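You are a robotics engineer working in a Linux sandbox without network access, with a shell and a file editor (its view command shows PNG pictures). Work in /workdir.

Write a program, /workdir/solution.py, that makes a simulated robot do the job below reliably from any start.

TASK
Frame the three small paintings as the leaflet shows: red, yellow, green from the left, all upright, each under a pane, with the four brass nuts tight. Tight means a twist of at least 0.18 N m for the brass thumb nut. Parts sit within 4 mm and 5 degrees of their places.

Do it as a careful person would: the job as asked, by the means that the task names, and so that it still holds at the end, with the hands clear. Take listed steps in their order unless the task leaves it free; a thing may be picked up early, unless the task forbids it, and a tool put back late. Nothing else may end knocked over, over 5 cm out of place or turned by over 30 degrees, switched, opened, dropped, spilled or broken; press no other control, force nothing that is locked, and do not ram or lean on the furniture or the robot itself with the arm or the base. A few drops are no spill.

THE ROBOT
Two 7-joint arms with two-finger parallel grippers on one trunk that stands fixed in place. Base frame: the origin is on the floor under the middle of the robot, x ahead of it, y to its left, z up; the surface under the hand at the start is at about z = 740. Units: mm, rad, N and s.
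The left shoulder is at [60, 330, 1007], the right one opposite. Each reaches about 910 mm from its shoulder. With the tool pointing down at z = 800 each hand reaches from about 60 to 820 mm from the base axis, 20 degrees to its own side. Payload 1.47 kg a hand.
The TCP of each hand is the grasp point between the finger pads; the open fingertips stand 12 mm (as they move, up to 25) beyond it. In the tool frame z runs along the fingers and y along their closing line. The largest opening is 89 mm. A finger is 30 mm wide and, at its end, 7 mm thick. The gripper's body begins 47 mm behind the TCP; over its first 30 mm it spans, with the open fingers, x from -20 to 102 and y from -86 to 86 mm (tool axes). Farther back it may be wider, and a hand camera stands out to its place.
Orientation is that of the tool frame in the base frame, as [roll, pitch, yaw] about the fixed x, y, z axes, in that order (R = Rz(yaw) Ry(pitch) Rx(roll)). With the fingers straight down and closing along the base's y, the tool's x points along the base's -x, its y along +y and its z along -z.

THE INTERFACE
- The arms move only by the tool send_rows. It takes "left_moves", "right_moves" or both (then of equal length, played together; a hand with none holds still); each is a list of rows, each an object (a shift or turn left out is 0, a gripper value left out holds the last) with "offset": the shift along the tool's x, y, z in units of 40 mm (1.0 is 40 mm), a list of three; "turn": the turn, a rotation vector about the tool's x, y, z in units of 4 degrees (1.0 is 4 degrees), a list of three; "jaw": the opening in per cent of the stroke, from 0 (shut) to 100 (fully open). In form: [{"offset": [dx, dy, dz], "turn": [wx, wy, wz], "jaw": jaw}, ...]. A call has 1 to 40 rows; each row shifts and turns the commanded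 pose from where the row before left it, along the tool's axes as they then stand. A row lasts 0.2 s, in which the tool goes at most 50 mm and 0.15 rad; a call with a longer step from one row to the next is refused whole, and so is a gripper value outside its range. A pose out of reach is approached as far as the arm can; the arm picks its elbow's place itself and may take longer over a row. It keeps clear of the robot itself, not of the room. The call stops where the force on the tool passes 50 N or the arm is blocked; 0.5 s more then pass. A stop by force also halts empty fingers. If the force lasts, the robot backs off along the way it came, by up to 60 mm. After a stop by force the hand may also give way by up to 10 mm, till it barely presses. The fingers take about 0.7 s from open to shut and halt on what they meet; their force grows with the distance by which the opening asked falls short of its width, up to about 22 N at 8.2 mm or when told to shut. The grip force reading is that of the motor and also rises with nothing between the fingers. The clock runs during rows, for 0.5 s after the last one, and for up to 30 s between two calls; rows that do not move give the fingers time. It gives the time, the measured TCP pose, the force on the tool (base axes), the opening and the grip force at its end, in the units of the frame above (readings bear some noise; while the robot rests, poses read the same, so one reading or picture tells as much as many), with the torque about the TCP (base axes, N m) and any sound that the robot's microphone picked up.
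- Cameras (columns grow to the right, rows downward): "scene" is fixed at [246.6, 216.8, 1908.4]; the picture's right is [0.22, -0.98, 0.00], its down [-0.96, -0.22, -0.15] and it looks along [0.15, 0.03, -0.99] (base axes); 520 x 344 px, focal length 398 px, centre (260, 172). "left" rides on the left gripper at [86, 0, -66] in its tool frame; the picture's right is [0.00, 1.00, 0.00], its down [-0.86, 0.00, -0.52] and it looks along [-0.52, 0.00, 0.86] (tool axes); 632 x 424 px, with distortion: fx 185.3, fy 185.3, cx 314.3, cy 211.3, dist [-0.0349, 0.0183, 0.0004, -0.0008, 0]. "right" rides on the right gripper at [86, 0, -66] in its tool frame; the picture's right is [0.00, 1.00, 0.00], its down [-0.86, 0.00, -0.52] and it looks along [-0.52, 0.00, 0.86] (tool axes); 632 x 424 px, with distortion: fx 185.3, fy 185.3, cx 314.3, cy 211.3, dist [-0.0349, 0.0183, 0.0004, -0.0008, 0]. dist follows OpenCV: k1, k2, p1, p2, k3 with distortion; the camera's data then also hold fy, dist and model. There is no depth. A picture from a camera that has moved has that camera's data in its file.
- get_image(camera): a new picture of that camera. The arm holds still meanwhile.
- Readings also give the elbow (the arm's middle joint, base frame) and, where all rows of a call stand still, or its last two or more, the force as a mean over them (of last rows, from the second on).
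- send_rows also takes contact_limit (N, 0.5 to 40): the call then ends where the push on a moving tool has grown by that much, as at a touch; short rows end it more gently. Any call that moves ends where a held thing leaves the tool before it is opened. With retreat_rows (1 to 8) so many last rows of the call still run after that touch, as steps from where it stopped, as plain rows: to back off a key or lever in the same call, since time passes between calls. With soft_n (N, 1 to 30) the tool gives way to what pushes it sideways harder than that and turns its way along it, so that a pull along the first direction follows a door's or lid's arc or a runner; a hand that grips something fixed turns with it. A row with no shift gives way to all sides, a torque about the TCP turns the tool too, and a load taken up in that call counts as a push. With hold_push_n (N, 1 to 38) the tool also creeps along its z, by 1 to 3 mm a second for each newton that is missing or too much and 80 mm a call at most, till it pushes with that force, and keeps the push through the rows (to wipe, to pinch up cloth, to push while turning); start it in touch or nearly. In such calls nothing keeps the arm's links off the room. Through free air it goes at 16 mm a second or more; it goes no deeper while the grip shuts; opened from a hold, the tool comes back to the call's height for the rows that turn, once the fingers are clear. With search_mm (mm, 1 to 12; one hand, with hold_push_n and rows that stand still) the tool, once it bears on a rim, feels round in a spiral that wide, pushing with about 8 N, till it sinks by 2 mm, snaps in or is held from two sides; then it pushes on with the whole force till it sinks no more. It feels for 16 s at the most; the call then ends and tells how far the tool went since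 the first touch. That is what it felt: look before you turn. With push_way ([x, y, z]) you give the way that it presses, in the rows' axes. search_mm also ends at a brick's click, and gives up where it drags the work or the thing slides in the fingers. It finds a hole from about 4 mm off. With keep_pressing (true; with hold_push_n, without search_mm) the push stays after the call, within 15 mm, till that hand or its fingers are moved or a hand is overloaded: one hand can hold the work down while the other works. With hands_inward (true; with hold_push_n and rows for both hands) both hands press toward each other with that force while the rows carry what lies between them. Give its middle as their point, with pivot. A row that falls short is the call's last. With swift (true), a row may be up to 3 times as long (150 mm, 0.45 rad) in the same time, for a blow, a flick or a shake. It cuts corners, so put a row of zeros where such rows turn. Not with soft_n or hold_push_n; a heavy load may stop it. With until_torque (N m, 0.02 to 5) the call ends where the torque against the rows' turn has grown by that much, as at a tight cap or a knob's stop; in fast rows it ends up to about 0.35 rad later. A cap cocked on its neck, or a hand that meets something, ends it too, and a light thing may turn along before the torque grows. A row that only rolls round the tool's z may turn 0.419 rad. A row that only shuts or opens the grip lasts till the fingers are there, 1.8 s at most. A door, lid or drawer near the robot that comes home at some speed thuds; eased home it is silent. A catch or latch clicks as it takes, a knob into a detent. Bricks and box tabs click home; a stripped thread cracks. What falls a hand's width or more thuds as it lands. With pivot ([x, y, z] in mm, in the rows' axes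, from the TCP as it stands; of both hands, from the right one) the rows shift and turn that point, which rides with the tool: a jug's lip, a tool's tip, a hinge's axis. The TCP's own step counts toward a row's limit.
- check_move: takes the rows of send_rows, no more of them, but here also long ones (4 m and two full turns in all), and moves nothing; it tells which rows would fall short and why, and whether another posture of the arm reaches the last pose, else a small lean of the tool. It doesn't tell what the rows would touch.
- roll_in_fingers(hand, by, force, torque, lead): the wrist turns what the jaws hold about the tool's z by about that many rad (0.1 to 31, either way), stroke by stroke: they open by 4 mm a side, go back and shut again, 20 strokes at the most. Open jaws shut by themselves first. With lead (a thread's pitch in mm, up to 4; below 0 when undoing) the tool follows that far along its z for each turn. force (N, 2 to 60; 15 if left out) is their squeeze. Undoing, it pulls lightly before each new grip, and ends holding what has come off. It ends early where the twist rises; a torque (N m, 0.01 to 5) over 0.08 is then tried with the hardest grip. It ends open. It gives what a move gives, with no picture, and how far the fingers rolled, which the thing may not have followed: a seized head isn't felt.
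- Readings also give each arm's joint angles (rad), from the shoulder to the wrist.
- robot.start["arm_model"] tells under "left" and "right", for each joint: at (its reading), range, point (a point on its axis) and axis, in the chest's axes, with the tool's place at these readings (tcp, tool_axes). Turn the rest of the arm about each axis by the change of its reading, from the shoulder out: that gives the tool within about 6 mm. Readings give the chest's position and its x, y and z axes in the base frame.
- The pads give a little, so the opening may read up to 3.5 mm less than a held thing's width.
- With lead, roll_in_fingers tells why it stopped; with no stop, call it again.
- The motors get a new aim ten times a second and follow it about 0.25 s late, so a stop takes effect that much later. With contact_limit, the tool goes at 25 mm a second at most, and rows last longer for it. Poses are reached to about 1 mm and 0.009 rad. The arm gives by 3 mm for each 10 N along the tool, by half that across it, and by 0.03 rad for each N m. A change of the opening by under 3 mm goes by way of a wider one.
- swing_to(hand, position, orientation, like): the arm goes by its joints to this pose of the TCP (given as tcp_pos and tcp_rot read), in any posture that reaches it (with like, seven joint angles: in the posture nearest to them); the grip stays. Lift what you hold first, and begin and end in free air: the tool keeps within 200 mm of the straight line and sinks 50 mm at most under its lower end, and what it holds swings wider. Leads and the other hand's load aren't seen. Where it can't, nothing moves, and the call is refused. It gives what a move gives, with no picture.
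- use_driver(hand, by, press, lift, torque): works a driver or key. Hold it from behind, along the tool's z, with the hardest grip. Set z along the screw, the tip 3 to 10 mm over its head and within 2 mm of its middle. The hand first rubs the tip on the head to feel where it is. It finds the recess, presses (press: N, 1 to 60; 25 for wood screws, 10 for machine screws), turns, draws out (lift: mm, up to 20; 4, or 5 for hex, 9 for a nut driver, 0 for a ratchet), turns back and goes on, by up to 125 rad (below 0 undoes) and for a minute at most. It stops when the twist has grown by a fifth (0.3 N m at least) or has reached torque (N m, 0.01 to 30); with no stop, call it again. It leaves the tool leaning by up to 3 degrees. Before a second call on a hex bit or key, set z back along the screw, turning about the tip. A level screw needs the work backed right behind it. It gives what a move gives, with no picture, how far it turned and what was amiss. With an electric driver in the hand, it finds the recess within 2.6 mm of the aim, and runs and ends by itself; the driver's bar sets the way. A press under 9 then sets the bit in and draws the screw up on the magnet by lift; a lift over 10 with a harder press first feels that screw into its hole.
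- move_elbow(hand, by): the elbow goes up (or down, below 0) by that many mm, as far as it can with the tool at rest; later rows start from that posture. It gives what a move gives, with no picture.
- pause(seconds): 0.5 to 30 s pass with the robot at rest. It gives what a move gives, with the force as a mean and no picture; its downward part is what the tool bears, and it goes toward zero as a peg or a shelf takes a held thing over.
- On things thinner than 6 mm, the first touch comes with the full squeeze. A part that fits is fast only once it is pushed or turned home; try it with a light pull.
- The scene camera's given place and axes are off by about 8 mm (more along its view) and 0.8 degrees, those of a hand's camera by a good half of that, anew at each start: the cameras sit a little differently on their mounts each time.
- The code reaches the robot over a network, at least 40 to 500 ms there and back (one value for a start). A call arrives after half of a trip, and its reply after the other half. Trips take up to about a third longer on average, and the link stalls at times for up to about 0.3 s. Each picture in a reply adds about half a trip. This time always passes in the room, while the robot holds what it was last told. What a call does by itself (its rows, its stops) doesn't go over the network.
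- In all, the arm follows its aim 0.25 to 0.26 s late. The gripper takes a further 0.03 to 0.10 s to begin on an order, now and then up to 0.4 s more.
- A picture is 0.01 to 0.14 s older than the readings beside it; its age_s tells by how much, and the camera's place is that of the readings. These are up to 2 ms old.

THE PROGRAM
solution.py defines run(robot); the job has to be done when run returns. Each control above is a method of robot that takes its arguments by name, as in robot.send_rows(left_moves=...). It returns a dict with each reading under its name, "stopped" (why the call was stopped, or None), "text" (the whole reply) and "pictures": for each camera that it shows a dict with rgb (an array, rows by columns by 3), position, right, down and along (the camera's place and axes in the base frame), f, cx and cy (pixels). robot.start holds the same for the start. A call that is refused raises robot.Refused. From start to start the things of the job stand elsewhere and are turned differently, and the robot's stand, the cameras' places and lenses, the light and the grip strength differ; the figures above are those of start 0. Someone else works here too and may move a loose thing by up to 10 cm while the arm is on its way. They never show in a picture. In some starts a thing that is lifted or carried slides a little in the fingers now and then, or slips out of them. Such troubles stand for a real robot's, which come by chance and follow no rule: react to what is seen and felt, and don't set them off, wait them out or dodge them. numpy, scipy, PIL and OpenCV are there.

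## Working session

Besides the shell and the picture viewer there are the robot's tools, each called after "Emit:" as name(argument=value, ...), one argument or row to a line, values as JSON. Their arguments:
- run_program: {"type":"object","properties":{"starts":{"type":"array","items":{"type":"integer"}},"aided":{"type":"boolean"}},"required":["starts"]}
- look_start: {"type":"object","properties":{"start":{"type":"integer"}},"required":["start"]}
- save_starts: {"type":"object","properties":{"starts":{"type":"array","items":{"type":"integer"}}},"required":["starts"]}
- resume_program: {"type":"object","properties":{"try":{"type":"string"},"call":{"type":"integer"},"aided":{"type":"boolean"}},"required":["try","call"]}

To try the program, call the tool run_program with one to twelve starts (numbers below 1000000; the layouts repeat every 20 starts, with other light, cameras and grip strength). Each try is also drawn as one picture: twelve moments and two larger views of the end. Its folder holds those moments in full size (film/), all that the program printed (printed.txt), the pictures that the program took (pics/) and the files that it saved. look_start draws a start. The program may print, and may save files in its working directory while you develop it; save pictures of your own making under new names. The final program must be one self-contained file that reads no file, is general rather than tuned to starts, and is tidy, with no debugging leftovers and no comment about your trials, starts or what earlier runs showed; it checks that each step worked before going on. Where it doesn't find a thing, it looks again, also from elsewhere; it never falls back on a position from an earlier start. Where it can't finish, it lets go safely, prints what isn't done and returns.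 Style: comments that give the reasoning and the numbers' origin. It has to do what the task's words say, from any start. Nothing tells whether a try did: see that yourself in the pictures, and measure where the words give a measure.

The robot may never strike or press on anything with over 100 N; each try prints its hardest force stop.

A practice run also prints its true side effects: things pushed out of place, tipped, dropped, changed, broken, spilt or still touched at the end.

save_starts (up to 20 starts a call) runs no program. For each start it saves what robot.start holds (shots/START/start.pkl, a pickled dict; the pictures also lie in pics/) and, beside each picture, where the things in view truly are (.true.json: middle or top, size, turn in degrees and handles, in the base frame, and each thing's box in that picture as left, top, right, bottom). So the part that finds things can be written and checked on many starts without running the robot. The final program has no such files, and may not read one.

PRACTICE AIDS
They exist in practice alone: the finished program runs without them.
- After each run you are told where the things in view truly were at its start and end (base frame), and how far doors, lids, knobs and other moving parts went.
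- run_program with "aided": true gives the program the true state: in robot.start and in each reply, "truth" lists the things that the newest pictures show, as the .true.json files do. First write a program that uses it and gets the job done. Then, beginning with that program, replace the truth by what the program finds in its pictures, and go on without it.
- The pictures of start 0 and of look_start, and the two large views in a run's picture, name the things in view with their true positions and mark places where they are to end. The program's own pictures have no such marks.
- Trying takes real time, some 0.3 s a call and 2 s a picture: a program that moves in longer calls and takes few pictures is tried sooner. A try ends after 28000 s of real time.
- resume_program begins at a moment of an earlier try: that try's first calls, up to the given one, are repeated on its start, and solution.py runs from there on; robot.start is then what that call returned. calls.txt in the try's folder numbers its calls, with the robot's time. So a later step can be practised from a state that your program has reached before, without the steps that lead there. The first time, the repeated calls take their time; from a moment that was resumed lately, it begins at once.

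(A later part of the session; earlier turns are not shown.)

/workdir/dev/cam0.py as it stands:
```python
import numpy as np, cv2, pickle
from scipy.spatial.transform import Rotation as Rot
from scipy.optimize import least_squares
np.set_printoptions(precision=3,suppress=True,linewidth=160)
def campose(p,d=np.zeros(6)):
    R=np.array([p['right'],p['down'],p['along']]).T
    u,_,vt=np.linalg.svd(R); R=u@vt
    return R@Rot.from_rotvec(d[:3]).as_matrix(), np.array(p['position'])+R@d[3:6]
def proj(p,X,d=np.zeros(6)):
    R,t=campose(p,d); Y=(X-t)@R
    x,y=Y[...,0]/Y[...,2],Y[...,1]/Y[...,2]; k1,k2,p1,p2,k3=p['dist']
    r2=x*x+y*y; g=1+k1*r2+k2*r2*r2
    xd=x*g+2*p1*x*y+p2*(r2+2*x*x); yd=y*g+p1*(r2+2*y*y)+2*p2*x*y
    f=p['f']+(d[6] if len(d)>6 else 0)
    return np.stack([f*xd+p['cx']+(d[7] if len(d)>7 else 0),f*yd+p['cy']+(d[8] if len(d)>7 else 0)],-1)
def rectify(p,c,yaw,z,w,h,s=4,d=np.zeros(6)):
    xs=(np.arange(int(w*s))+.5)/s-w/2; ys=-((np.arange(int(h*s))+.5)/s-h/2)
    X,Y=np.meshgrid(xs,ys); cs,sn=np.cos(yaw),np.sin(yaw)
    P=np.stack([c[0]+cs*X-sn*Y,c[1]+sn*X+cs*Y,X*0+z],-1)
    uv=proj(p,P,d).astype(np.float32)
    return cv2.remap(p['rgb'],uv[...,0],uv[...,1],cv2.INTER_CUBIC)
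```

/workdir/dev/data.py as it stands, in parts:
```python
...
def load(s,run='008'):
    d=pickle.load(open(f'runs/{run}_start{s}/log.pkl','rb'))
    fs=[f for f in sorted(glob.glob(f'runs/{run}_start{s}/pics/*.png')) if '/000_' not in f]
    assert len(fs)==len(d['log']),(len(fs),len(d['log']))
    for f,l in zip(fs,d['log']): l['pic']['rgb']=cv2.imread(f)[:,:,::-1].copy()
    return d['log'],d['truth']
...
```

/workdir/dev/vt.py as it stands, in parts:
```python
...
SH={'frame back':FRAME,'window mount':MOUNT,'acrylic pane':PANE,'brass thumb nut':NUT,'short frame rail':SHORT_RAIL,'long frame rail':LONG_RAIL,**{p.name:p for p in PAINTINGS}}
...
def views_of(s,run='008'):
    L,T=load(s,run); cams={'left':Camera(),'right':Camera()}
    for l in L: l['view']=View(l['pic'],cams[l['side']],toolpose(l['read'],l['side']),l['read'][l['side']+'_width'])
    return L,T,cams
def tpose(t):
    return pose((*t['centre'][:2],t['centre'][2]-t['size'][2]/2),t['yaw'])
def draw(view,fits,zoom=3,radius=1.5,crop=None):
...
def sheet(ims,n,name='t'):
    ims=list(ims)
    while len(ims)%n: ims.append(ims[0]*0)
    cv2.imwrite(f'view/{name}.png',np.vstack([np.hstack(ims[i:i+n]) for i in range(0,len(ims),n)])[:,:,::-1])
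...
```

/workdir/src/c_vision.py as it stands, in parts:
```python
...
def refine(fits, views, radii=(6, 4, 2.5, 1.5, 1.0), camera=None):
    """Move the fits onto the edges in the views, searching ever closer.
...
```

```bash
cd /workdir && cat src/a_geo.py src/b_shapes.py
```

```text
import itertools

import cv2
import numpy as np
from scipy.spatial.transform import Rotation

TABLE = 740.0                # height of the table; the frame's own height is measured
UP = np.array([0.0, 0.0, 1.0])
DOWN = np.diag([-1.0, 1.0, -1.0, 1.0])     # tool pointing down, camera towards -x


class Trouble(Exception):
    """A step did not work; the text says which."""


# ---------------------------------------------------------------------------
# Poses: 4 x 4 matrices in mm; angles in degrees
# ---------------------------------------------------------------------------

def pose(place=(0, 0, 0), yaw=0.0, tilt=(0, 0, 0)):
    """Turned by yaw about z, then by the rotation vector tilt, then put at place."""
    result = np.eye(4)
    turn = Rotation.from_rotvec(np.radians(tilt)) * Rotation.from_rotvec(np.radians(yaw) * UP)
    result[:3, :3], result[:3, 3] = turn.as_matrix(), place
    return result


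def inverse(matrix):
    return np.linalg.inv(matrix)


def apply(matrix, points):
    return np.asarray(points, float) @ matrix[:3, :3].T + matrix[:3, 3]


def turn_of(matrix):
    return np.degrees(Rotation.from_matrix(matrix[:3, :3]).as_rotvec())


def tilt_of(matrix):
    """The rotation vector that leans the upright onto the pose's z axis."""
    axis = np.cross(UP, matrix[:3, 2])
    size = np.linalg.norm(axis)
    return axis * np.degrees(np.arctan2(size, matrix[2, 2])) / max(size, 1e-9)


def yaw_of(matrix):
    level = pose(tilt=-tilt_of(matrix)) @ matrix
    return np.degrees(np.arctan2(level[1, 0], level[0, 0]))


def lean_of(matrix):
    return np.linalg.norm(tilt_of(matrix))


def apart(a, b):
    """Level distance between two poses."""
    return np.linalg.norm(a[:2, 3] - b[:2, 3])


def unit(vectors):
    return vectors / np.maximum(np.linalg.norm(vectors, axis=-1, keepdims=True), 1e-9)


def ramp(value, zero, one):
    return np.clip((value - zero) / (one - zero), 0, 1)


def box(length, width, bottom, top, x=0.0, y=0.0):
    return np.array([[x - length / 2, y - width / 2, bottom], [x + length / 2, y + width / 2, top]])


def rays_hit(eye, points, boxes, reach):
    """Which rays from eye through points meet a box within reach times the point's distance."""
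    way = points - eye
    way = np.where(abs(way) < 1e-9, 1e-9, way)
    hit = np.zeros(len(points), bool)
    for low, high in boxes:
        a, b = (low - eye) / way, (high - eye) / way
        enter, leave = np.minimum(a, b).max(1), np.maximum(a, b).min(1)
        hit |= (enter < leave) & (enter < reach) & (leave > 0)
    return hit
# ---------------------------------------------------------------------------
# The parts. Each has its origin in the middle of its underside. Sizes were
# measured with the hand cameras; every fit of the kit has 1 mm of play.
# ---------------------------------------------------------------------------

PITCH = 82.0                 # between pockets, and between the mount's windows
STUDS = [(x, y) for x in (-133.0, 133.0) for y in (-60.0, 60.0)]
POCKET_FLOOR, FRAME_TOP, MOUNT_TOP, RAIL_TOP, STUD_TOP = 14.0, 24.0, 28.0, 42.0, 50.0

# How an edge of each material shows: weights on log (R, G, B), and by how much that sum is
# at least higher on the material than on what may lie behind it. A pane is clear; only its
# side faces show, as teal lines.
CONTRAST = {'dark': ((0, -1, 0), 0.20), 'ivory': ((0, 0, 1), 0.12), 'print': ((0, 0, -1), 0.30),
            'wood': ((1, -1, 0), 0.10), 'brass': ((0, 1, -1), 0.25), 'bore': ((0, 1, 0), 0.25),
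            'teal': ((-1, 1, 0), 0.015)}


class Edges:
    """Points on edges of one material, with the edge's direction and its two faces' normals."""

    def __init__(self, material, samples, solids=()):
        self.material, self.solids = material, solids
        self.point, self.along, self.face, self.other = (np.array(a, float) for a in zip(*samples))


def rectangle(length, width, z, x=0.0, face=1, hollow=False, step=5.0):
    """Samples round the rim of a top (face 1) or underside (-1), short of the corners."""
    for axis, sign in itertools.product((0, 1), (-1, 1)):
        normal, along = np.eye(3)[axis] * sign, np.eye(3)[1 - axis]
        half, span = (length, width)[axis] / 2, (length, width)[1 - axis] / 2 - 2.5
        for t in np.linspace(-span, span, max(5, int(2 * span / step))):
            yield normal * half + along * t + (x, 0, z), along, face * UP, -normal if hollow else normal


def circle(radius, z, x=0.0, y=0.0, face=1, hollow=False, count=16):
    for angle in np.arange(count) * 2 * np.pi / count:
        normal = np.array([np.cos(angle), np.sin(angle), 0])
        yield normal * radius + (x, y, z), np.cross(UP, normal), face * UP, -normal if hollow else normal


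def cylinder_side(radius, heights, x=0.0, y=0.0, count=24):
    """Lines up a cylinder's side; in each view two of them are its outline."""
    half = pose(yaw=180 / count)[:3, :3]
    for z in heights:
        for point, _, _, normal in circle(radius, z, x, y, count=count):
            yield point, UP, half @ normal, half.T @ normal


def block(solid):
    """Samples on the twelve edges of a box that is centred on the z axis."""
    (_, _, bottom), (x, y, top) = solid
    yield from rectangle(2 * x, 2 * y, top)
    yield from rectangle(2 * x, 2 * y, bottom, face=-1)
    for i, j, z in itertools.product((-1, 1), (-1, 1), np.linspace(bottom + 2, top - 2, 2)):
        yield (i * x, j * y, z), UP, (i, 0, 0), (0, j, 0)


def stud_edges(bottom):
    """The studs as far as they stand out above the given height."""
    heights = np.arange(bottom + 2, STUD_TOP - 1, 1.5)
    return Edges('brass', [s for x, y in STUDS for s in itertools.chain(
        circle(3, STUD_TOP, x, y), cylinder_side(3, heights, x, y))])


class Shape:
    """What is known of a kind of part.

    edges   what a pose is fitted to
    colour, stencil   the map and the pattern (+1 on the part, -1 off it) that it is searched with
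    turns   the yaws that leave it the same
    holds   ways to grip it: (x, y, yaw of the tool, width)
    depth   how far below its top the fingertips go
    """

    def __init__(self, name, size, edges, colour, stencil, turns=(0, 180), holds=(), depth=0.0):
        self.name, self.size, self.edges = name, np.array(size, float), edges
        self.colour, self.stencil = colour, stencil
        self.turns, self.holds, self.depth = turns, holds, depth
        self.solid = box(size[0], size[1], 0, size[2])


def within(x, y, length, width):
    return (abs(x) <= length / 2) & (abs(y) <= width / 2)


def in_windows(x, y, length, width):
    return sum(within(x - k * PITCH, y, length, width) for k in (-1, 0, 1)) > 0


def patch(length, width, margin=8):
    return lambda x, y: (1.0 * within(x, y, length - 4, width - 4)
                         - (within(x, y, length + 2 * margin, width + 2 * margin)
                            & ~within(x, y, length + 4, width + 4)))


def frame_shape():
    # Pockets 54 x 78, joined by a channel 28 wide that breaks their long sides.
    pockets = [s for k in (-1, 0, 1) for s in rectangle(54, 78, FRAME_TOP, k * PITCH, hollow=True)
               if abs(s[0][1]) > 16]
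    edges = [Edges('dark', [*rectangle(290, 144, FRAME_TOP), *pockets])]
    return Shape('frame back', (290, 144, FRAME_TOP), edges, 'dark',
                 lambda x, y: (1.0 * (within(x, y, 286, 140) & ~in_windows(x, y, 58, 82) & (abs(y) > 16))
                               - in_windows(x, y, 48, 72)),
                 holds=[(k * PITCH, y, 0, 33) for k in (-1, 0, 1) for y in (-55.5, 55.5)], depth=7)


def mount_shape():
    windows = [s for k in (-1, 0, 1) for s in rectangle(46, 70, 4, k * PITCH, hollow=True)]
    # The stencil leaves out the border, so that it also fits once the rails cover that.
    return Shape('window mount', (290, 144, 4), [Edges('ivory', [*rectangle(290, 144, 4), *windows])], 'ivory',
                 lambda x, y: 1.0 * (within(x, y, 238, 92) & ~in_windows(x, y, 50, 74)) - in_windows(x, y, 42, 66),
                 holds=[(x, y, 90, 36) for y in (0, -15, 15) for x in (-41, 41)], depth=4.2)


# A pad begins 2.3 mm above the fingertip, so a plate must be gripped deeper than that.
PLATE_HOLDS = [(0, y, 90, 52) for y in (0, -10, 10, -20, 20)]


def painting_shape(colour):
    # The print inside the white border shows from every side and on every ground.
    edges = Edges('print', rectangle(47, 71, 6, step=3))
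    return Shape(colour + ' painting', (52, 76, 6), [edges], colour, patch(47, 71), (0,), PLATE_HOLDS, 4.2)


def pane_shape():
    return Shape('pane', (52, 76, 4), [Edges('teal', rectangle(52, 76, 2, step=3))], 'teal',
                 lambda x, y: (1.0 * (within(x, y, 54, 78) & ~within(x, y, 49, 73))
                               - (within(x, y, 42, 66) | within(x, y, 70, 94) & ~within(x, y, 62, 86))),
                 holds=PLATE_HOLDS, depth=3.5)


def rail_shape(name, length, hole, tongue, holds):
    """Rails meet in half laps: tongues 24 long and 7 thick, below (0) or on top (7)."""
    slab, body = box(length, 24, tongue, tongue + 7), box(length - 48, 24, 7 - tongue, 14 - tongue)
    outline = [s for solid in (slab, body) for s in block(solid)
               if s[0][2] != 7 or abs(s[0][0]) > length / 2 - 23]
    holes = [s for x in (-hole, hole) for s in circle(4, tongue + 7, x, hollow=True)]
    return Shape(name, (length, 24, 14), [Edges('wood', outline, (slab, body)), Edges('bore', holes)], 'wood',
                 patch(length, 26), holds=[(x, 0, 0, 24) for x in holds], depth=10.5)


def nut_shape():
    outline = [*circle(12.7, 14, count=24), *circle(12.7, 0, face=-1, count=24), *cylinder_side(12.7, (3, 7, 11))]
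    edges = [Edges('brass', outline), Edges('bore', circle(3.3, 14, hollow=True))]
    return Shape('nut', (26, 26, 14), edges, 'brass',
                 lambda x, y: 1.0 * (np.hypot(x, y) < 12) - (abs(np.hypot(x, y) - 21) < 3),
                 range(0, 360, 30), [(0, 0, yaw, 26) for yaw in range(0, 180, 30)], 10.5)


FRAME, MOUNT, PANE, NUT = frame_shape(), mount_shape(), pane_shape(), nut_shape()
PAINTINGS = [painting_shape(colour) for colour in ('red', 'yellow', 'green')]
SHORT_RAIL = rail_shape('short rail', 144, 60, 0, (0, -15, 15, -28, 28))
LONG_RAIL = rail_shape('long rail', 290, 133, 7, (-50, 50, -70, 70, -90, 90, 0))
```

```bash
cd /workdir && cat src/c_vision.py dev/build.py
```

```text
# ---------------------------------------------------------------------------
# Pictures
# ---------------------------------------------------------------------------

def fingertip(width):
    """How far the fingertips stand beyond the TCP: they swing on links 55 mm long."""
    return np.sqrt(55.0 ** 2 - (width / 2 - 8.9) ** 2) - 29.9


class Camera:
    """A hand camera, with what has been learnt about how it really sits."""

    def __init__(self):
        self.correction = np.eye(4)      # in the camera's own axes
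        self.offsets = []                # its given place less the one that follows from the tool's reading
        self.mount = None                # its given pose in the tool's axes

    def offset(self):
        return np.median(self.offsets, 0)


class View:
    """One picture of a hand camera."""

    def __init__(self, picture, camera, tool, width):
        self.camera, self.lens, self.width = camera, picture, width
        self.given = np.eye(4)
        axes = np.array([picture[k] for k in ('right', 'down', 'along')]).T
        self.given[:3, :3], self.given[:3, 3] = Rotation.from_matrix(axes).as_matrix(), picture['position']
        self.tool = tool
        camera.offsets.append(self.given[:3, 3] - apply(tool, (86.4, 0, -66.4)))
        # Blurred edges lie where they should if the grey values are raised to 1.5.
        self.image = (np.asarray(picture['rgb'], np.float32)[..., :3] / 255) ** 1.5
        self.free = self.not_gripper()

    def eye(self):
        """The camera's pose, in the frame of this hand's own readings."""
        return pose(-self.camera.offset()) @ self.given @ self.camera.correction

    def project(self, points):
        local = apply(inverse(self.eye()), points)
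        depth = np.maximum(local[..., 2], 1.0)
        x, y = (np.clip(local[..., i] / depth, -2.5, 2.5) for i in (0, 1))
        k1, k2, p1, p2, k3 = self.lens['dist']
        r2 = x * x + y * y
        radial = 1 + r2 * (k1 + r2 * (k2 + r2 * k3))
        u = x * radial + 2 * p1 * x * y + p2 * (r2 + 2 * x * x)
        v = y * radial + 2 * p2 * x * y + p1 * (r2 + 2 * y * y)
        return np.stack([self.lens['f'] * u + self.lens['cx'] - CENTRE,
                         self.lens['fy'] * v + self.lens['cy'] - CENTRE], -1)

    def not_gripper(self):
        """Mask of the pixels that neither the fingers nor the gripper's body cover."""
        free = np.ones(self.image.shape[:2], np.uint8)
        half, tip = self.width / 2, fingertip(self.width)
        solids = [[(x, side * (half + y), z) for x in (-17, 17)
                   for y, z in ((0, tip), (9, tip), (0, tip - 48), (24, tip - 36), (50, tip - 70))]
                  for side in (-1, 1)]
        solids.append([(x, y, -43) for x in (-20, 42) for y in (-75, 75)])
        for solid in solids:
            corners = self.project(apply(self.tool, solid))
            cv2.fillConvexPoly(free, cv2.convexHull(corners.round().astype(np.int32)), 0)
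        free = cv2.erode(free, np.ones((7, 7), np.uint8), borderType=cv2.BORDER_CONSTANT, borderValue=0)
        return free.astype(np.float32)

    def sees(self, points):
        ahead = apply(inverse(self.eye()), points)[..., 2] > 20
        return ahead & (sample(self.free, self.project(points), cv2.INTER_NEAREST) > 0)


CENTRE = 0.3


def sample(image, pixels, how=cv2.INTER_LINEAR):
    grid = pixels.astype(np.float32).reshape(len(pixels), -1, 2)
    return cv2.remap(image, grid, None, how).reshape(pixels.shape[:-1] + image.shape[2:])


def log_colour(values):
    """Log of the grey values; the small constant quiets the grain in the dark."""
    return np.log(np.maximum(values, 0) + 0.01) / 1.5


def trace(view, edges, where, radius, screens=()):
    """Look for edges up to radius mm beside where they should be, if the part's pose is `where`.

    Gives, for the points in view: the points, the picture's normals there, the pixels found, and
    which were found at all. screens are (pose, box) of things that may stand in the way.
    """
    eye = view.eye()[:3, 3]
    local_eye = apply(inverse(where), eye)
    sight = unit(local_eye - edges.point)
    facing, other = (sight * edges.face).sum(1), (sight * edges.other).sum(1)
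    outward = edges.other
    if edges.material == 'teal':
        keep = abs(other) > 0.12                     # a side face seen edge on has no width
    elif edges.material == 'print':
        keep = facing > 0.2
    else:
        keep = (facing > 0.02) != (other > 0.02)     # only outlines: creases show too weakly
        outward = edges.face + edges.other
        keep &= ~rays_hit(local_eye, edges.point + 0.5 * outward, edges.solids, np.inf)
    points = apply(where, edges.point)
    keep &= view.sees(points)
    for screen, solid in screens:
        back = inverse(screen)
        keep &= ~rays_hit(apply(back, eye), apply(back, points), [solid + [[-2], [2]]], 1)
    if not keep.any():
        return np.zeros((0, 3)), np.zeros((0, 2)), np.zeros((0, 2)), np.zeros(0, bool)
    points, turn = points[keep], where[:3, :3].T
    pixels = view.project(points)
    along = unit(view.project(points + 0.1 * edges.along[keep] @ turn) - pixels)
    normal = along[:, ::-1] * (1, -1)
    outward = view.project(points + 0.1 * outward[keep] @ turn) - pixels
    normal *= np.where((normal * outward).sum(1) < 0, -1, 1)[:, None]

    # Colour profiles across the edge in half pixels, each the mean of three.
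    limit = np.clip(radius * view.lens['f'] / np.linalg.norm(points - eye, axis=1), 1.5, 16)
    steps = np.arange(-np.ceil(limit.max()) - 4, np.ceil(limit.max()) + 4.1, 0.5)
    line = pixels[:, None] + normal[:, None] * steps[:, None]
    colour = sum(sample(view.image, line + k * along[:, None], cv2.INTER_CUBIC) for k in (-1, 0, 1)) / 3
    weights, least = CONTRAST[edges.material]
    value = log_colour(colour) @ weights

    def beside(values, by):
        return np.roll(values, -by, 1)

    if edges.material == 'teal':
        value = (beside(value, -2) + beside(value, -1) + value + beside(value, 1) + beside(value, 2)) / 5
        strength = value - (beside(value, -7) + beside(value, 7)) / 2
        contrast = value - np.maximum(beside(value, -7), beside(value, 7))
    else:
        strength = np.linalg.norm(beside(colour, 1) - beside(colour, -1), axis=2)
        contrast = beside(value, -3) - beside(value, 3)
    before, after = beside(strength, -1), beside(strength, 1)
    peak = (strength >= before) & (strength > after) & (contrast > least) & (abs(steps) <= limit[:, None])
    score = peak * np.sqrt(abs(strength)) * ramp(contrast, 0, 3 * least) / (1 + (steps / limit[:, None]) ** 2)
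    best = (np.arange(len(points)), score.argmax(1))
    bend = before[best] - 2 * strength[best] + after[best]
    found = steps[best[1]] + 0.25 * (before[best] - after[best]) / np.minimum(bend, -1e-9)
    return points, normal, pixels + normal * found[:, None], score[best] > 0


def misfit(view, points, normal, found):
    """How many pixels the points lie beside their edges, and how that changes as they move."""
    pixels = view.project(points)
    slope = np.stack([((view.project(points + 0.01 * axis) - pixels) * normal).sum(1) * 100 for axis in np.eye(3)], 1)
    return ((pixels - found) * normal).sum(1), slope


def leverage(slope, points, about):
    """The change of the misfit with a shift (mm) and turn (degrees) of the points in the axes of `about`."""
    moment = np.cross(points - about[:3, 3], slope)
    return np.hstack([slope @ about[:3, :3], np.radians(moment @ about[:3, :3])])


def nudged(where, step):
    return where @ pose(step[:3], tilt=step[3:])


# How far a pose is believed beforehand: shifts in mm and turns in degrees, in the part's axes.
LOOSE = (10, 10, 6, 15, 15, 10)
LEVEL = (10, 10, 6, 0.01, 0.01, 10)
SLIDING = (10, 10, 0.01, 0.01, 0.01, 10)


class Fit:
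    """A pose that is being fitted to edges. support: the share of the edge points in view that agree."""

    def __init__(self, edges, where, belief, screens=()):
        self.edges, self.start, self.belief, self.screens = edges, where, np.array(belief, float), screens
        self.pose, self.support, self.count, self.spread = where, 0.0, 0, np.array(belief, float)


def refine(fits, views, radii=(6, 4, 2.5, 1.5, 1.0), camera=None):
    """Move the fits onto the edges in the views, searching ever closer.

    With a camera given, how it sits on the hand is fitted along with them.
    """
    size = 6 * len(fits) + 6
    for radius in radii:
        traces, totals = [], np.zeros(len(fits))
        for (k, fit), view in itertools.product(enumerate(fits), views):
            parts = [trace(view, edges, fit.pose, radius, fit.screens) for edges in fit.edges]
            points, normal, found, good = (np.concatenate(column) for column in zip(*parts))
            totals[k] += len(points)
            if good.any():
                traces.append((k, view, apply(inverse(fit.pose), points[good]), normal[good], found[good]))
        for _ in range(3):
            matrix, vector, agreeing = np.zeros((size, size)), np.zeros(size), np.zeros(len(fits))
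            for k, view, local, normal, found in traces:
                points = apply(fits[k].pose, local)
                error, slope = misfit(view, points, normal, found)
                rows = np.zeros((len(points), size))
                rows[:, 6 * k:6 * k + 6] = leverage(slope, points, fits[k].pose)
                if camera:
                    rows[:, -6:] = -leverage(slope, points, view.eye())
                # Each point counts as good to half a pixel; stray ones hardly count.
                weight = 4 / (1 + (error / (0.35 * radius)) ** 2)
                matrix += rows.T @ (rows * weight[:, None])
                vector -= rows.T @ (error * weight)
                agreeing[k] += (abs(error) < 0.7).sum()
            # The mount of a camera is off by some 5 mm and half a degree.
            drift = [inverse(fit.start) @ fit.pose for fit in fits] + [camera.correction if camera else np.eye(4)]
            belief = np.concatenate([fit.belief for fit in fits] + [(5, 5, 5, 0.5, 0.5, 0.5)])
            matrix += np.diag(belief ** -2.0)
            vector -= np.concatenate([np.r_[d[:3, 3], turn_of(d)] for d in drift]) / belief ** 2
            step = np.linalg.solve(matrix, vector)
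            for k, fit in enumerate(fits):
                fit.pose = nudged(fit.pose, step[6 * k:6 * k + 6])
            if camera:
                camera.correction = nudged(camera.correction, step[-6:])
    spread = np.sqrt(np.diag(np.linalg.inv(matrix)))
    for k, fit in enumerate(fits):
        fit.count, fit.support, fit.spread = agreeing[k], agreeing[k] / max(totals[k], 1), spread[6 * k:6 * k + 6]
    return fits[0]
import glob
def source(): return '\n\n'.join(open(f).read() for f in sorted(glob.glob('/workdir/src/*.py')))
if __name__=='__main__': open('/workdir/solution.py','w').write(source())
```

```bash
cd /workdir && cat dev/vt.py dev/t2.py dev/data.py dev/lay.py dev/collect.py
```

```text
import sys,time; sys.path.insert(0,'dev')
from data import *; import build
exec(compile(build.source(),'sol','exec'))
np.set_printoptions(precision=2,suppress=True,linewidth=200)
SH={'frame back':FRAME,'window mount':MOUNT,'acrylic pane':PANE,'brass thumb nut':NUT,'short frame rail':SHORT_RAIL,'long frame rail':LONG_RAIL,**{p.name:p for p in PAINTINGS}}
def toolpose(read,side):
    T=np.eye(4); T[:3,:3]=Rotation.from_euler('xyz',read[side+'_tcp_rot']).as_matrix(); T[:3,3]=read[side+'_tcp_pos']; return T
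def views_of(s,run='008'):
    L,T=load(s,run); cams={'left':Camera(),'right':Camera()}
    for l in L: l['view']=View(l['pic'],cams[l['side']],toolpose(l['read'],l['side']),l['read'][l['side']+'_width'])
    return L,T,cams
def tpose(t):
    return pose((*t['centre'][:2],t['centre'][2]-t['size'][2]/2),t['yaw'])
def draw(view,fits,zoom=3,radius=1.5,crop=None):
    im=cv2.resize(view.lens['rgb'],None,fx=zoom,fy=zoom,interpolation=cv2.INTER_CUBIC); allp=[]
    for f in fits:
        for e in f.edges:
            P,n,q,ok=trace(view,e,f.pose,radius,f.screens)
            if not len(P): continue
            px=view.project(P); allp.append(px)
            for a,b,g,nn in zip(px,q,ok,n):
                c=(0,0,255) if not g else (0,255,0) if abs((a-b)@nn)<.7 else (255,0,255)
                cv2.circle(im,tuple((((a+.5)*zoom-.5)*16).astype(int).tolist()),20,c,-1,cv2.LINE_AA,4)
    if crop:
        c=(np.vstack(allp).mean(0)*zoom).astype(int) if allp else np.array([316,212])*zoom
        x=int(np.clip(c[0]-crop[0]//2,0,im.shape[1]-crop[0])); y=int(np.clip(c[1]-crop[1]//2,0,im.shape[0]-crop[1])); im=im[y:y+crop[1],x:x+crop[0]]
    return im
def sheet(ims,n,name='t'):
    ims=list(ims)
    while len(ims)%n: ims.append(ims[0]*0)
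    cv2.imwrite(f'view/{name}.png',np.vstack([np.hstack(ims[i:i+n]) for i in range(0,len(ims),n)])[:,:,::-1])
def desc(f): return '%s yaw %.2f tilt %s sup %.2f n %d'%(f.pose[:3,3],yaw_of(f.pose),tilt_of(f.pose)[:2],f.support,f.count)
def calib(L,T,cams,show=False):
    for side,names in(('left',('frame back','window mount')),('right',[p.name for p in PAINTINGS])):
        V=[l['view'] for l in L if l['side']==side and l['name'] in('cal','survey')]
        ts=[t for t in T if t['name'] in names]
        F=[Fit(SH[t['name']].edges,tpose(t),LEVEL) for t in ts]; t0=time.time()
        refine(F,V,(8,6,4,2.5,1.5,1,1),cams[side])
        if show:
            print(side,cams[side].correction[:3,3],turn_of(cams[side].correction),'%.1fs'%(time.time()-t0))
            for f,t in zip(F,ts): print('    ',t['name'][:6],f.pose[:3,3]-tpose(t)[:3,3],'%.2f'%((yaw_of(f.pose)-t['yaw']+180)%360-180),'%.2f'%f.support,f.count)
exec(open('dev/vt.py').read())
for s in STARTS:
    L,T,cams=views_of(s); print(s); calib(L,T,cams,True)
import pickle,glob,cv2,numpy as np
def load(s,run='008'):
    d=pickle.load(open(f'runs/{run}_start{s}/log.pkl','rb'))
    fs=[f for f in sorted(glob.glob(f'runs/{run}_start{s}/pics/*.png')) if '/000_' not in f]
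    assert len(fs)==len(d['log']),(len(fs),len(d['log']))
    for f,l in zip(fs,d['log']): l['pic']['rgb']=cv2.imread(f)[:,:,::-1].copy()
    return d['log'],d['truth']
STARTS=[1,3,4,7,10,13,15,16]
import sys,json; sys.path.insert(0,'dev')
from cam0 import *
def truth(s):
    th={}
    for c in ['scene','left','right']:
        for t in json.load(open(f'shots/{s}/pics/000_{c}.true.json'))['things']: th[(t['name'],tuple(t['centre']))]=t
    return list(th.values())
if __name__=='__main__':
  ims=[]
  for s in range(20):
    d=pickle.load(open(f'shots/{s}/start.pkl','rb')); T=truth(s)
    f=[t for t in T if t['name']=='frame back'][0]; R=Rot.from_euler('z',f['yaw'],degrees=True).as_matrix()[:2,:2]; c=np.array(f['centre'][:2])
    dist=lambda p:(int(np.hypot(p[0]-60,p[1]-330)),int(np.hypot(p[0]-60,p[1]+330)))
    print(s,'studs',[dist(c+R@[a*133,b*60]) for a in(-1,1) for b in(-1,1)],'pockets',[dist(c+R@[a*82,0]) for a in(-1,0,1)])
    im=rectify(d['pictures']['left'],[600,130],-np.pi/2,740,900,760,.42)
    cv2.putText(im,str(s),(3,15),0,.6,(255,0,0),2)
    for x in range(300,1000,100): cv2.line(im,(0,int((980-x)*.42)),(10,int((980-x)*.42)),(255,0,0))
    ims.append(im)
  cv2.imwrite('view/t.png',np.vstack([np.hstack(ims[i*5:i*5+5]) for i in range(4)])[:,:,::-1])
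import numpy as np, pickle
from scipy.spatial.transform import Rotation as Rot
np.set_printoptions(precision=2,suppress=True,linewidth=200)
DOWN=np.diag([-1.,1,-1])
def rz(a): return Rot.from_euler('z',a,degrees=True).as_matrix()
def tiltof(R):
    z=R[:,2]; ax=np.cross([0,0,-1],z); s=np.linalg.norm(ax)
    v=ax/s*np.arctan2(s,-z[2]) if s>1e-9 else np.zeros(3)
    Y=Rot.from_rotvec(-v).as_matrix()@R@DOWN
    return v,np.degrees(np.arctan2(Y[1,0],Y[0,0]))
class Hand:
    def __init__(s,robot,side):
        s.r=robot; s.side=side; s.last=robot.start; s.sh=np.array([60,330 if side=='left' else -330,1007.])
        s.p,s.R=s.pose(); y=tiltof(s.R)[1]
        w=s.az(s.p)+180+np.degrees(s.last[side+'_joint angles'][6])*(1 if side=='left' else -1)
        s.yaw=y+360*round((w-y)/360)
    def az(s,p): return np.degrees(np.arctan2(p[1]-s.sh[1],p[0]-s.sh[0]))
    def pose(s): return np.array(s.last[s.side+'_tcp_pos']), Rot.from_euler('xyz',s.last[s.side+'_tcp_rot']).as_matrix()
    def reach(s,p,R):
        d=p-247*R[:,2]-s.sh; a=d@R[:,2]; r=np.linalg.norm(d-a*R[:,2]); return np.hypot(r-76,a)
    def rows(s,p,R):
        v0,_=tiltof(s.R); v1,y=tiltof(R); y=s.az(p)+(y-s.az(p))%360
        n=int(max(1,np.ceil(np.linalg.norm(p-s.p)/48),np.ceil((abs(y-s.yaw)+np.degrees(np.linalg.norm(v1-v0)))/8.4)))
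        rows=[]; Rc=s.R
        for i in range(n):
            t=(i+1)/n; Rn=Rot.from_rotvec(v0+(v1-v0)*t).as_matrix()@rz(s.yaw+(y-s.yaw)*t)@DOWN
            rows.append({'offset':list(Rc.T@(p-s.p)/n/40),'turn':list(np.degrees(Rot.from_matrix(Rc.T@Rn).as_rotvec())/4)}); Rc=Rn
        s.p,s.R,s.yaw=p,R,y
        return rows
    def go(s,p,R):
        rows=s.rows(np.array(p,float),R)
        for i in range(0,len(rows),40): s.last=s.r.send_rows(**{s.side+'_moves':rows[i:i+40]})
        q,Q=s.pose(); e=q-s.p
        if np.linalg.norm(e)>3 or s.last['stopped']: print(s.side,'ERR',p,e,s.last['stopped'],s.last[s.side+'_joint angles'])
        if np.linalg.norm(e)>5: s.p,s.R=q,Q
    def pic(s,name):
        r=s.r.get_image(camera=s.side); p=dict(r['pictures'][s.side]); p.pop('rgb')
        LOG.append(dict(name=name,side=s.side,pic=p,truth=r.get('truth'),read={k:v for k,v in s.last.items() if k.startswith(s.side)},wrist=s.yaw-s.az(s.p)))
    def look(s,name,c,yaw,off,tilt=(0,0,0)):
        R=Rot.from_rotvec(np.radians(tilt)).as_matrix()@rz(yaw)@DOWN
        p=np.array(c,float)+R@np.array([off[0],off[1],-off[2]])
        for k in range(30):
            if s.reach(p,R)<632: break
            u=p-s.sh; u[2]=0; p=p-10*u/np.linalg.norm(u)
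        s.go(p,R); s.pic(name)
LOG=[]
def run(robot):
    T=robot.start['truth']; L,R=Hand(robot,'left'),Hand(robot,'right')
    get=lambda n:[t for t in T if t['name']==n]
    R.go([480,-330,1005],rz(270)@DOWN); R.pic('survey')
    L.go([480,560,1005],rz(90)@DOWN); L.pic('survey')
    L.go([480,200,1005],rz(90)@DOWN); L.pic('survey')
    f=get('frame back')[0]; c=np.array([*f['centre'][:2],764])
    for yaw,tilt in((90,(0,0,0)),(135,(25,0,0)),(180,(0,-25,0)),(270,(0,0,0))): L.look('cal',c,yaw,(-20,0,110),tilt)
    norm=lambda y:(y-90)%180+90
    L.look('frame back',c,norm(f['yaw']+90),(-30,0,110))
    m=get('window mount')[0]; L.look('window mount',m['centre'],norm(m['yaw']+90),(-30,0,110))
    for t in get('long frame rail'):
        for dy in(-70,70): L.look(t['name'],t['centre'],norm(t['yaw']),(20,dy,130))
    L.go([330,560,980],rz(180)@DOWN)
    R.go([480,20,1005],rz(270)@DOWN); R.pic('survey')
    c=np.array(get('red painting')[0]['centre'])
    for yaw,tilt in((270,(0,0,0)),(225,(-25,0,0)),(180,(0,-25,0)),(90,(0,0,0))): R.look('cal',c,yaw,(-20,0,100),tilt)
    for n in('green painting','yellow painting'):
        t=get(n)[0]; R.look(n,t['centre'],norm(t['yaw']+90),(-30,0,75))
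    for t in sorted(get('acrylic pane'),key=lambda t:t['centre'][1])[::2]:
        for dy in(-55,55): R.look(t['name'],t['centre'],norm(t['yaw']+90),(-40,dy,75))
    for t in get('short frame rail'):
        for dy in(-55,55): R.look(t['name'],t['centre'],norm(t['yaw']),(-20,dy,85))
    for t in sorted(get('brass thumb nut'),key=lambda t:-t['tilt']-t['centre'][0]*-.001)[:2]:
        for dy in(-50,50): R.look(t['name'],t['centre'],180,(-40,dy,70))
    pickle.dump(dict(log=LOG,truth=T),open('log.pkl','wb'))
    print('clock',R.last['clock'],R.last['right_joint angles'],L.last['left_joint angles'])
```

```bash
cd /workdir && cat dev/exp9.py | head -120; cat dev/armlib.py | head -80; ls shots/0 shots/0/pics; python -c "
import json;d=json.load(open('shots/0/pics/000_scene.true.json'));print(json.dumps(d)[:3000])"
```

```text
import numpy as np, pickle
from scipy.spatial.transform import Rotation as Rot
np.set_printoptions(precision=2,suppress=True,linewidth=200)
DOWN=np.diag([-1.,1,-1])
def rz(a): return Rot.from_euler('z',a,degrees=True).as_matrix()
def tiltof(R):
    z=R[:,2]; ax=np.cross([0,0,-1],z); s=np.linalg.norm(ax)
    v=ax/s*np.arctan2(s,-z[2]) if s>1e-9 else np.zeros(3)
    Y=Rot.from_rotvec(-v).as_matrix()@R@DOWN
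    return v,np.degrees(np.arctan2(Y[1,0],Y[0,0]))
class Hand:
    def __init__(s,robot,side):
        s.r=robot; s.side=side; s.last=robot.start; s.sh=np.array([60,330 if side=='left' else -330,1007.])
        s.p,s.R=s.pose(); y=tiltof(s.R)[1]
        w=s.az(s.p)+180+np.degrees(s.last[side+'_joint angles'][6])*(1 if side=='left' else -1)
        s.yaw=y+360*round((w-y)/360)
    def az(s,p): return np.degrees(np.arctan2(p[1]-s.sh[1],p[0]-s.sh[0]))
    def pose(s): return np.array(s.last[s.side+'_tcp_pos']), Rot.from_euler('xyz',s.last[s.side+'_tcp_rot']).as_matrix()
    def reach(s,p,R):
        d=p-247*R[:,2]-s.sh; a=d@R[:,2]; r=np.linalg.norm(d-a*R[:,2]); return np.hypot(r-76,a)
    def rows(s,p,R):
        v0,_=tiltof(s.R); v1,y=tiltof(R); y=s.az(p)+(y-s.az(p))%360
        n=int(max(1,np.ceil(np.linalg.norm(p-s.p)/48),np.ceil((abs(y-s.yaw)+np.degrees(np.linalg.norm(v1-v0)))/8.4)))
        rows=[]; Rc=s.R
        for i in range(n):
            t=(i+1)/n; Rn=Rot.from_rotvec(v0+(v1-v0)*t).as_matrix()@rz(s.yaw+(y-s.yaw)*t)@DOWN
            rows.append({'offset':list(Rc.T@(p-s.p)/n/40),'turn':list(np.degrees(Rot.from_matrix(Rc.T@Rn).as_rotvec())/4)}); Rc=Rn
        s.p,s.R,s.yaw=p,R,y
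        return rows
    def go(s,p,R):
        rows=s.rows(np.array(p,float),R)
        for i in range(0,len(rows),40): s.last=s.r.send_rows(**{s.side+'_moves':rows[i:i+40]})
        q,Q=s.pose(); e=q-s.p
        if np.linalg.norm(e)>3 or s.last['stopped']: print(s.side,'ERR',p,e,s.last['stopped'],s.last[s.side+'_joint angles'])
        if np.linalg.norm(e)>5: s.p,s.R=q,Q
    def pic(s,name):
        r=s.r.get_image(camera=s.side); p=dict(r['pictures'][s.side]); p.pop('rgb')
        LOG.append(dict(name=name,side=s.side,pic=p,truth=r.get('truth'),read={k:v for k,v in s.last.items() if k.startswith(s.side)},wrist=s.yaw-s.az(s.p)))
    def look(s,name,c,yaw,off,tilt=(0,0,0)):
        R=Rot.from_rotvec(np.radians(tilt)).as_matrix()@rz(yaw)@DOWN
        p=np.array(c,float)+R@np.array([off[0],off[1],-off[2]])
        for k in range(30):
            if s.reach(p,R)<632: break
            u=p-s.sh; u[2]=0; p=p-10*u/np.linalg.norm(u)
        s.go(p,R); s.pic(name)
LOG=[]

def tip(w): return 12.1+np.sqrt(55**2-(35.465-(88.7-w)/2)**2)-42.039
def err(h,p,R):
    q,Q=h.pose(); return q-p, np.degrees(Rot.from_matrix(Q@R.T).as_rotvec())
def send(h,rows,**k): h.last=h.r.send_rows(**{h.side+'_moves':rows},**k)
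def pause(h,t=.5): h.last=h.r.pause(seconds=t)
def jaw(h,w): send(h,[{'jaw':w/88.7*100}]); print('  jaw',w,h.last[h.side+'_width'],h.last[h.side+'_gripper_force'],h.last[h.side+'_wrist_force'],h.pose()[0])
def exact(h,p,R,tol=.35,g=.6,show=False):
    p=np.array(p,float); send(h,h.rows(p,R)+[{},{}]); out=[]
    for k in range(10):
        e,a=err(h,p,R); out.append(e)
        if abs(e).max()<tol: break
        send(h,h.rows(h.p-g*e,Rot.from_rotvec(-np.radians(a)*g).as_matrix()@h.R)+[{}])
    print('  exact',k,*(out if show else out[-1:]),a)
def touch(h,d,lim=3):
    n=int(np.ceil(d/1.5)); send(h,[{'offset':[0,0,d/n/40]}]*n,contact_limit=lim); 
    h.p,h.R=h.pose(); print('  touch',h.p,'tip',round(h.p[2]-tip(h.last[h.side+'_width']),2),h.last[h.side+'_wrist_force'],(h.last['stopped'] or '')[:60])
def run(robot):
    T=robot.start['truth']; L,R=Hand(robot,'left'),Hand(robot,'right')
    get=lambda n:[t for t in T if t['name']==n]
    f=get('frame back')[0]; D=rz(180)@DOWN
    if f['centre'][0]==640:
        h=L; h.go([600,130,850],D)
        for i,(p,y) in enumerate([([600,250,850],180),([600,130,850],180),([480,130,850],180),([600,130,850],120),([600,130,900],180),([600,130,850],180)]):
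            Q=rz(y)@DOWN; send(h,h.rows(np.array(p,float),Q)); o=[err(h,h.p,Q)[0]]
            for k in range(4): pause(h); o.append(err(h,h.p,Q)[0])
            pic=robot.get_image(camera='left')['pictures']['left']; q,QQ=h.pose()
            print(*o,'cam',np.array(pic['position'])-q-QQ@[86.4,0,-66.4])
        rng=np.random.default_rng(0)
        for g in(.5,1.):
            print('gain',g)
            for i in range(6): exact(h,np.array([600,130,850])+rng.uniform(-80,80,3)*[1,1,.2],rz(180+rng.uniform(-60,60))@DOWN,g=g,show=True)
        print('descents')
        for i in range(6):
            p=np.array([600,130,850.])+rng.uniform(-80,80,3)*[1,1,0]; exact(h,p,D); o=[]
            for k in range(6):
                send(h,[{'offset':[0,0,1/40]}]*3); h.p=h.p-[0,0,3]; p=p-[0,0,3]; o.append(err(h,p,D)[0])
            print(*o)
    elif f['centre'][0]==656:
        h=L; c=np.array(f['centre']); F=rz(f['yaw']); p=c+F@[-82,55.5,0]; Q=rz(f['yaw']+180)@DOWN
        h.go([*p[:2],850],Q); jaw(h,45); exact(h,[*p[:2],790],Q); touch(h,790-(758+tip(33))); jaw(h,0)
        for k in range(7):
            send(h,h.rows(h.p+[0,-5,0],h.R)+h.rows(h.p+[0,-5,0],h.R)); print('drag',h.pose()[0],h.last['left_wrist_force'],h.last['left_torque'],h.last['left_width'])
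        jaw(h,45); h.go(h.p+[0,0,80],Q); h.pic('drag')
    else:
        h=R; t=max(get('acrylic pane'),key=lambda t:t['centre'][1]); c=np.array(t['centre']); Q=rz(t['yaw']+270)@DOWN
        L.go([330,560,980],D)
        h.go([*c[:2],830],Q); jaw(h,60); exact(h,[*c[:2],758-3.5+tip(52)],Q); jaw(h,0)
        h.go([*c[:2],810],Q); h.pic('held')
        c=np.array([480,170,742.]) if f['centre'][0]==624 else np.array([430,60,742.])
        if f['centre'][0]==624: c=np.array([490,150,742.])
        h.go([*c[:2],810],Q); h.pic('held'); exact(h,[*c[:2],745+tip(52)],Q); touch(h,8); jaw(h,60); c[:2]=h.p[:2]
        h.go([*c[:2],817],Q); jaw(h,88.7)
        for dy in(-55,55): h.look('pane',c,180,(-40,dy,75))
        h.look('pane',c,270,(-40,0,170)); h.look('pane',c,120,(-40,0,250))
        h.go([*c[:2],817],Q); jaw(h,58)
        for dep in(3.5,3,2.5,2,1.5):
            exact(h,[*c[:2],744-dep+tip(52)],Q,tol=.3); print('depth',744+tip(52)-h.pose()[0][2]); jaw(h,0)
            if h.last['right_width']>40:
                send(h,h.rows(h.p+[0,0,12],h.R)); print('   lifted',h.last['right_width'],h.last['stopped']); h.pic('held'); h.go(h.p-[0,0,7],h.R); touch(h,8)
            jaw(h,58); h.go([*c[:2],780],Q)
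        exact(h,[c[0],c[1],744+tip(58)],Q); touch(h,8); h.go([*c[:2],780],Q); jaw(h,30); exact(h,[c[0],c[1],748+tip(30)],Q); touch(h,8); h.go([*c[:2],850],Q)
    pickle.dump(dict(log=LOG,truth=T),open('log.pkl','wb'))
import numpy as np, pickle
from scipy.spatial.transform import Rotation as Rot
np.set_printoptions(precision=2,suppress=True,linewidth=200)
def down(yaw_deg=0, pitch=0, roll=0):
    return (Rot.from_euler('z',yaw_deg,degrees=True)*Rot.from_euler('y',pitch,degrees=True)*Rot.from_euler('x',roll,degrees=True)*Rot.from_euler('xyz',[np.pi,0,np.pi])).as_matrix()
def tip(w): return 12.1+np.sqrt(55**2-(35.465-(88.7-w)/2)**2)-42.039
class Arm:
    def __init__(s,robot,side):
        s.r=robot; s.side=side; s.last=robot.start
        s.cp,s.cR=s.pose(); s.a=np.array([np.degrees(np.arctan2(-s.cR[1,0],-s.cR[0,0])),0,0])
        if s.a[0]<-5 and side=='left': s.a[0]+=360
        if s.a[0]>5 and side=='right': s.a[0]-=360
    def pose(s):
        return np.array(s.last[s.side+'_tcp_pos']), Rot.from_euler('xyz',s.last[s.side+'_tcp_rot']).as_matrix()
    def rep(s,tag):
        q,R=s.pose(); l=s.last
        print(tag,'t',l['clock'],'at',q,'err',q-s.cp,np.degrees(Rot.from_matrix(R@s.cR.T).as_rotvec()),'w',l[s.side+'_width'],l[s.side+'_gripper_force'],'F',l.get(s.side+'_mean force',l[s.side+'_wrist_force']),l[s.side+'_torque'],(l['stopped'] or '')[:110],[x for x in l['text'].split('\n') if 'sound' in x or 'hear' in x])
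    def go(s,p,yaw=None,pitch=0,roll=0,step=40,quiet=True,**kw):
        p=np.array(p,float); p0=s.cp; a0=s.a; a1=np.array([yaw,pitch,roll],float) if yaw is not None else s.a
        n=int(max(1,np.ceil(np.linalg.norm(p-p0)/step),np.ceil(np.linalg.norm(a1-a0)/7)))
        rows=[]; Rc=s.cR
        for i in range(n):
            Rn=down(*(a0+(a1-a0)*(i+1)/n))
            rows.append({'offset':list(Rc.T@(p-p0)/n/40),'turn':list(np.degrees(Rot.from_matrix(Rc.T@Rn).as_rotvec())/4)}); Rc=Rn
        for i in range(0,len(rows),40):
            s.last=s.r.send_rows(**{s.side+'_moves':rows[i:i+40]},**kw)
        s.cp,s.cR,s.a=p,Rc,a1
        if s.last['stopped']:
            u=(p-p0)/np.linalg.norm(p-p0); s.cp=p0+u*((s.pose()[0]-p0)@u)
        if not quiet or s.last['stopped']: s.rep('go')
    def exact(s,p,yaw=None,pitch=0,roll=0):
        s.go(p,yaw,pitch,roll); p=np.array(p,float)
        for k in range(4):
            e=p-s.pose()[0]
            if np.linalg.norm(e)<.35: break
            s.go(p+[0,0,.01*(k+1)] if k==0 else s.cp+e)
        print('  exact',k,p-s.pose()[0],s.cp-p)
    def jaw(s,w):
        s.last=s.r.send_rows(**{s.side+'_moves':[{'jaw':w/88.7*100}]}); s.rep('jaw %.0f'%w)
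    def pause(s,t=.5):
        s.last=s.r.pause(seconds=t); s.rep('pause')
    def pic(s,name,show=()):
        r=s.r.get_image(camera=s.side); SH[name]=r['pictures'][s.side]
        for t in r.get('truth',[]):
            if t['name'] in show: print('   TRUE',t['name'],t['centre'],t['yaw'],t['tilt'],t['foot_top_z'])
        pickle.dump(SH,open('shots.pkl','wb'))
SH={}
shots/0:
pics
start.pkl

shots/0/pics:
000_left.json
000_left.png
000_left.true.json
000_right.json
000_right.png
000_right.true.json
000_scene.json
000_scene.png
000_scene.true.json
{"time_s": 0.0, "things": [{"name": "frame back", "centre": [494.0, 169.0, 765.0], "size": [290.0, 144.0, 50.0], "yaw": -175.0, "tilt": 0, "foot_top_z": [740.0, 790.0], "box": [278, 100, 327, 203]}, {"name": "red painting", "centre": [490.0, -120.0, 757.0], "size": [52.0, 76.0, 6.0], "yaw": -91.0, "tilt": 0, "foot_top_z": [754.0, 760.0], "box": [382, 158, 405, 187]}, {"name": "acrylic pane", "centre": [596.0, -34.0, 756.0], "size": [52.0, 76.0, 4.0], "yaw": -91.0, "tilt": 0, "foot_top_z": [754.0, 758.0], "box": [360, 118, 382, 146]}, {"name": "yellow painting", "centre": [490.0, -207.0, 757.0], "size": [52.0, 76.0, 6.0], "yaw": -91.0, "tilt": 0, "foot_top_z": [754.0, 760.0], "box": [412, 165, 434, 194]}, {"name": "acrylic pane", "centre": [595.0, -121.0, 756.0], "size": [52.0, 76.0, 4.0], "yaw": -91.0, "tilt": 0, "foot_top_z": [754.0, 758.0], "box": [389, 124, 411, 152]}, {"name": "green painting", "centre": [491.0, -33.0, 757.0], "size": [52.0, 76.0, 6.0], "yaw": -91.0, "tilt": 0, "foot_top_z": [754.0, 760.0], "box": [353, 151, 376, 180]}, {"name": "acrylic pane", "centre": [595.0, -208.0, 756.0], "size": [52.0, 76.0, 4.0], "yaw": -91.0, "tilt": 0, "foot_top_z": [754.0, 758.0], "box": [418, 131, 440, 159]}, {"name": "window mount",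 "centre": [484.0, 445.0, 756.0], "size": [290.0, 144.0, 4.0], "yaw": 3.0, "tilt": 0, "foot_top_z": [754.0, 758.0], "box": [172, 84, 238, 186]}, {"name": "short frame rail", "centre": [312.0, -13.0, 753.0], "size": [144.0, 24.0, 14.0], "yaw": 97.0, "tilt": 17, "foot_top_z": [740.0, 766.0], "box": [321, 218, 372, 231]}, {"name": "long frame rail", "centre": [470.0, 679.0, 747.0], "size": [290.0, 24.0, 14.0], "yaw": 2.0, "tilt": 0, "foot_top_z": [740.0, 754.0], "box": [114, 77, 144, 171]}, {"name": "short frame rail", "centre": [396.0, -289.0, 747.0], "size": [144.0, 24.0, 14.0], "yaw": 2.0, "tilt": 0, "foot_top_z": [740.0, 754.0], "box": [437, 192, 452, 242]}, {"name": "long frame rail", "centre": [415.0, 582.0, 760.0], "size": [290.0, 24.0, 14.0], "yaw": 6.0, "tilt": 2, "foot_top_z": [749.0, 772.0], "box": [143, 98, 166, 196]}, {"name": "brass thumb nut", "centre": [401.0, -145.0, 753.0], "size": [26.0, 25.0, 14.0], "yaw": -78.0, "tilt": 0, "foot_top_z": [746.0, 760.0], "box": [392, 199, 402, 209]}, {"name": "brass thumb nut", "centre": [411.0, -226.0, 753.0], "size": [26.0, 25.0, 14.0], "yaw": 89.0, "tilt": 0, "foot_top_z": [746.0, 760.0], "box": [420, 202, 430, 211]}, {"name": "brass thumb nut", "centre": [361.0, -204.0, 753.0], "size": [26.0, 25.0, 14.0], "yaw": -68.0, "tilt": 0, "foot_top_z": [746.0, 760.0], "box": [410, 218, 420, 227]}, {"name": "brass thumb nut", "centre": [293.0, -302.0, 747.0], "size": [26.0, 25.0, 14.0], "yaw": 44.0, "tilt": 0, "foot_top_z": [740.0, 754.0], "box": [439, 248, 449, 258]}]}
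```

View /workdir/start0/pics/000_left.png

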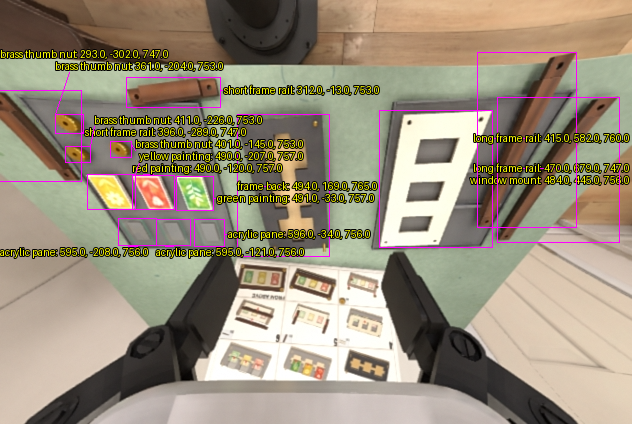

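View /workdir/start0/pics/000_scene.png

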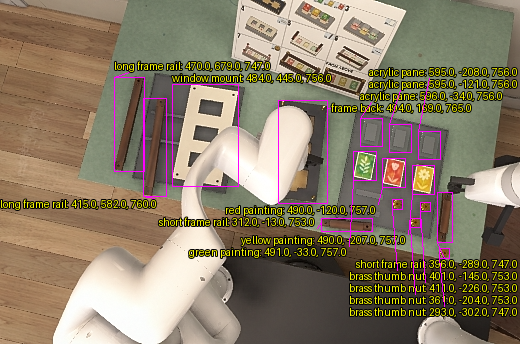

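```bash
cd /workdir && cat > dev/t3.py <<'EOF'
exec(open('dev/vt.py').read())
s=int(sys.argv[1]); side=sys.argv[2]
L,T,cams=views_of(s)
names=('frame back','window mount') if side=='left' else [p.name for p in PAINTINGS]
V=[l['view'] for l in L if l['side']==side and l['name'] in('cal','survey')]
ts=[t for t in T if t['name'] in names]
F=[Fit(SH[t['name']].edges,tpose(t),LEVEL) for t in ts]
refine(F,V,(8,6,4,2.5,1.5,1,1),cams[side])
ims=[]
for v in V[-4:]:
    im=draw(v,F[:1] if side=='left' else F,zoom=2 if side=='left' else 3)
    z=im.shape[0]//424
    m=cv2.resize(v.free,None,fx=z,fy=z,interpolation=cv2.INTER_NEAREST).astype(np.uint8)
    c,_=cv2.findContours(m,cv2.RETR_LIST,cv2.CHAIN_APPROX_NONE); cv2.drawContours(im,c,-1,(255,255,0),1)
    ims.append(im[:,132*z:500*z][40*z:400*z] if side=='left' else im[80*z:320*z,170*z:460*z])
sheet(ims,2)
EOF
python dev/t3.py 3 left
```

```text
(no output)
```

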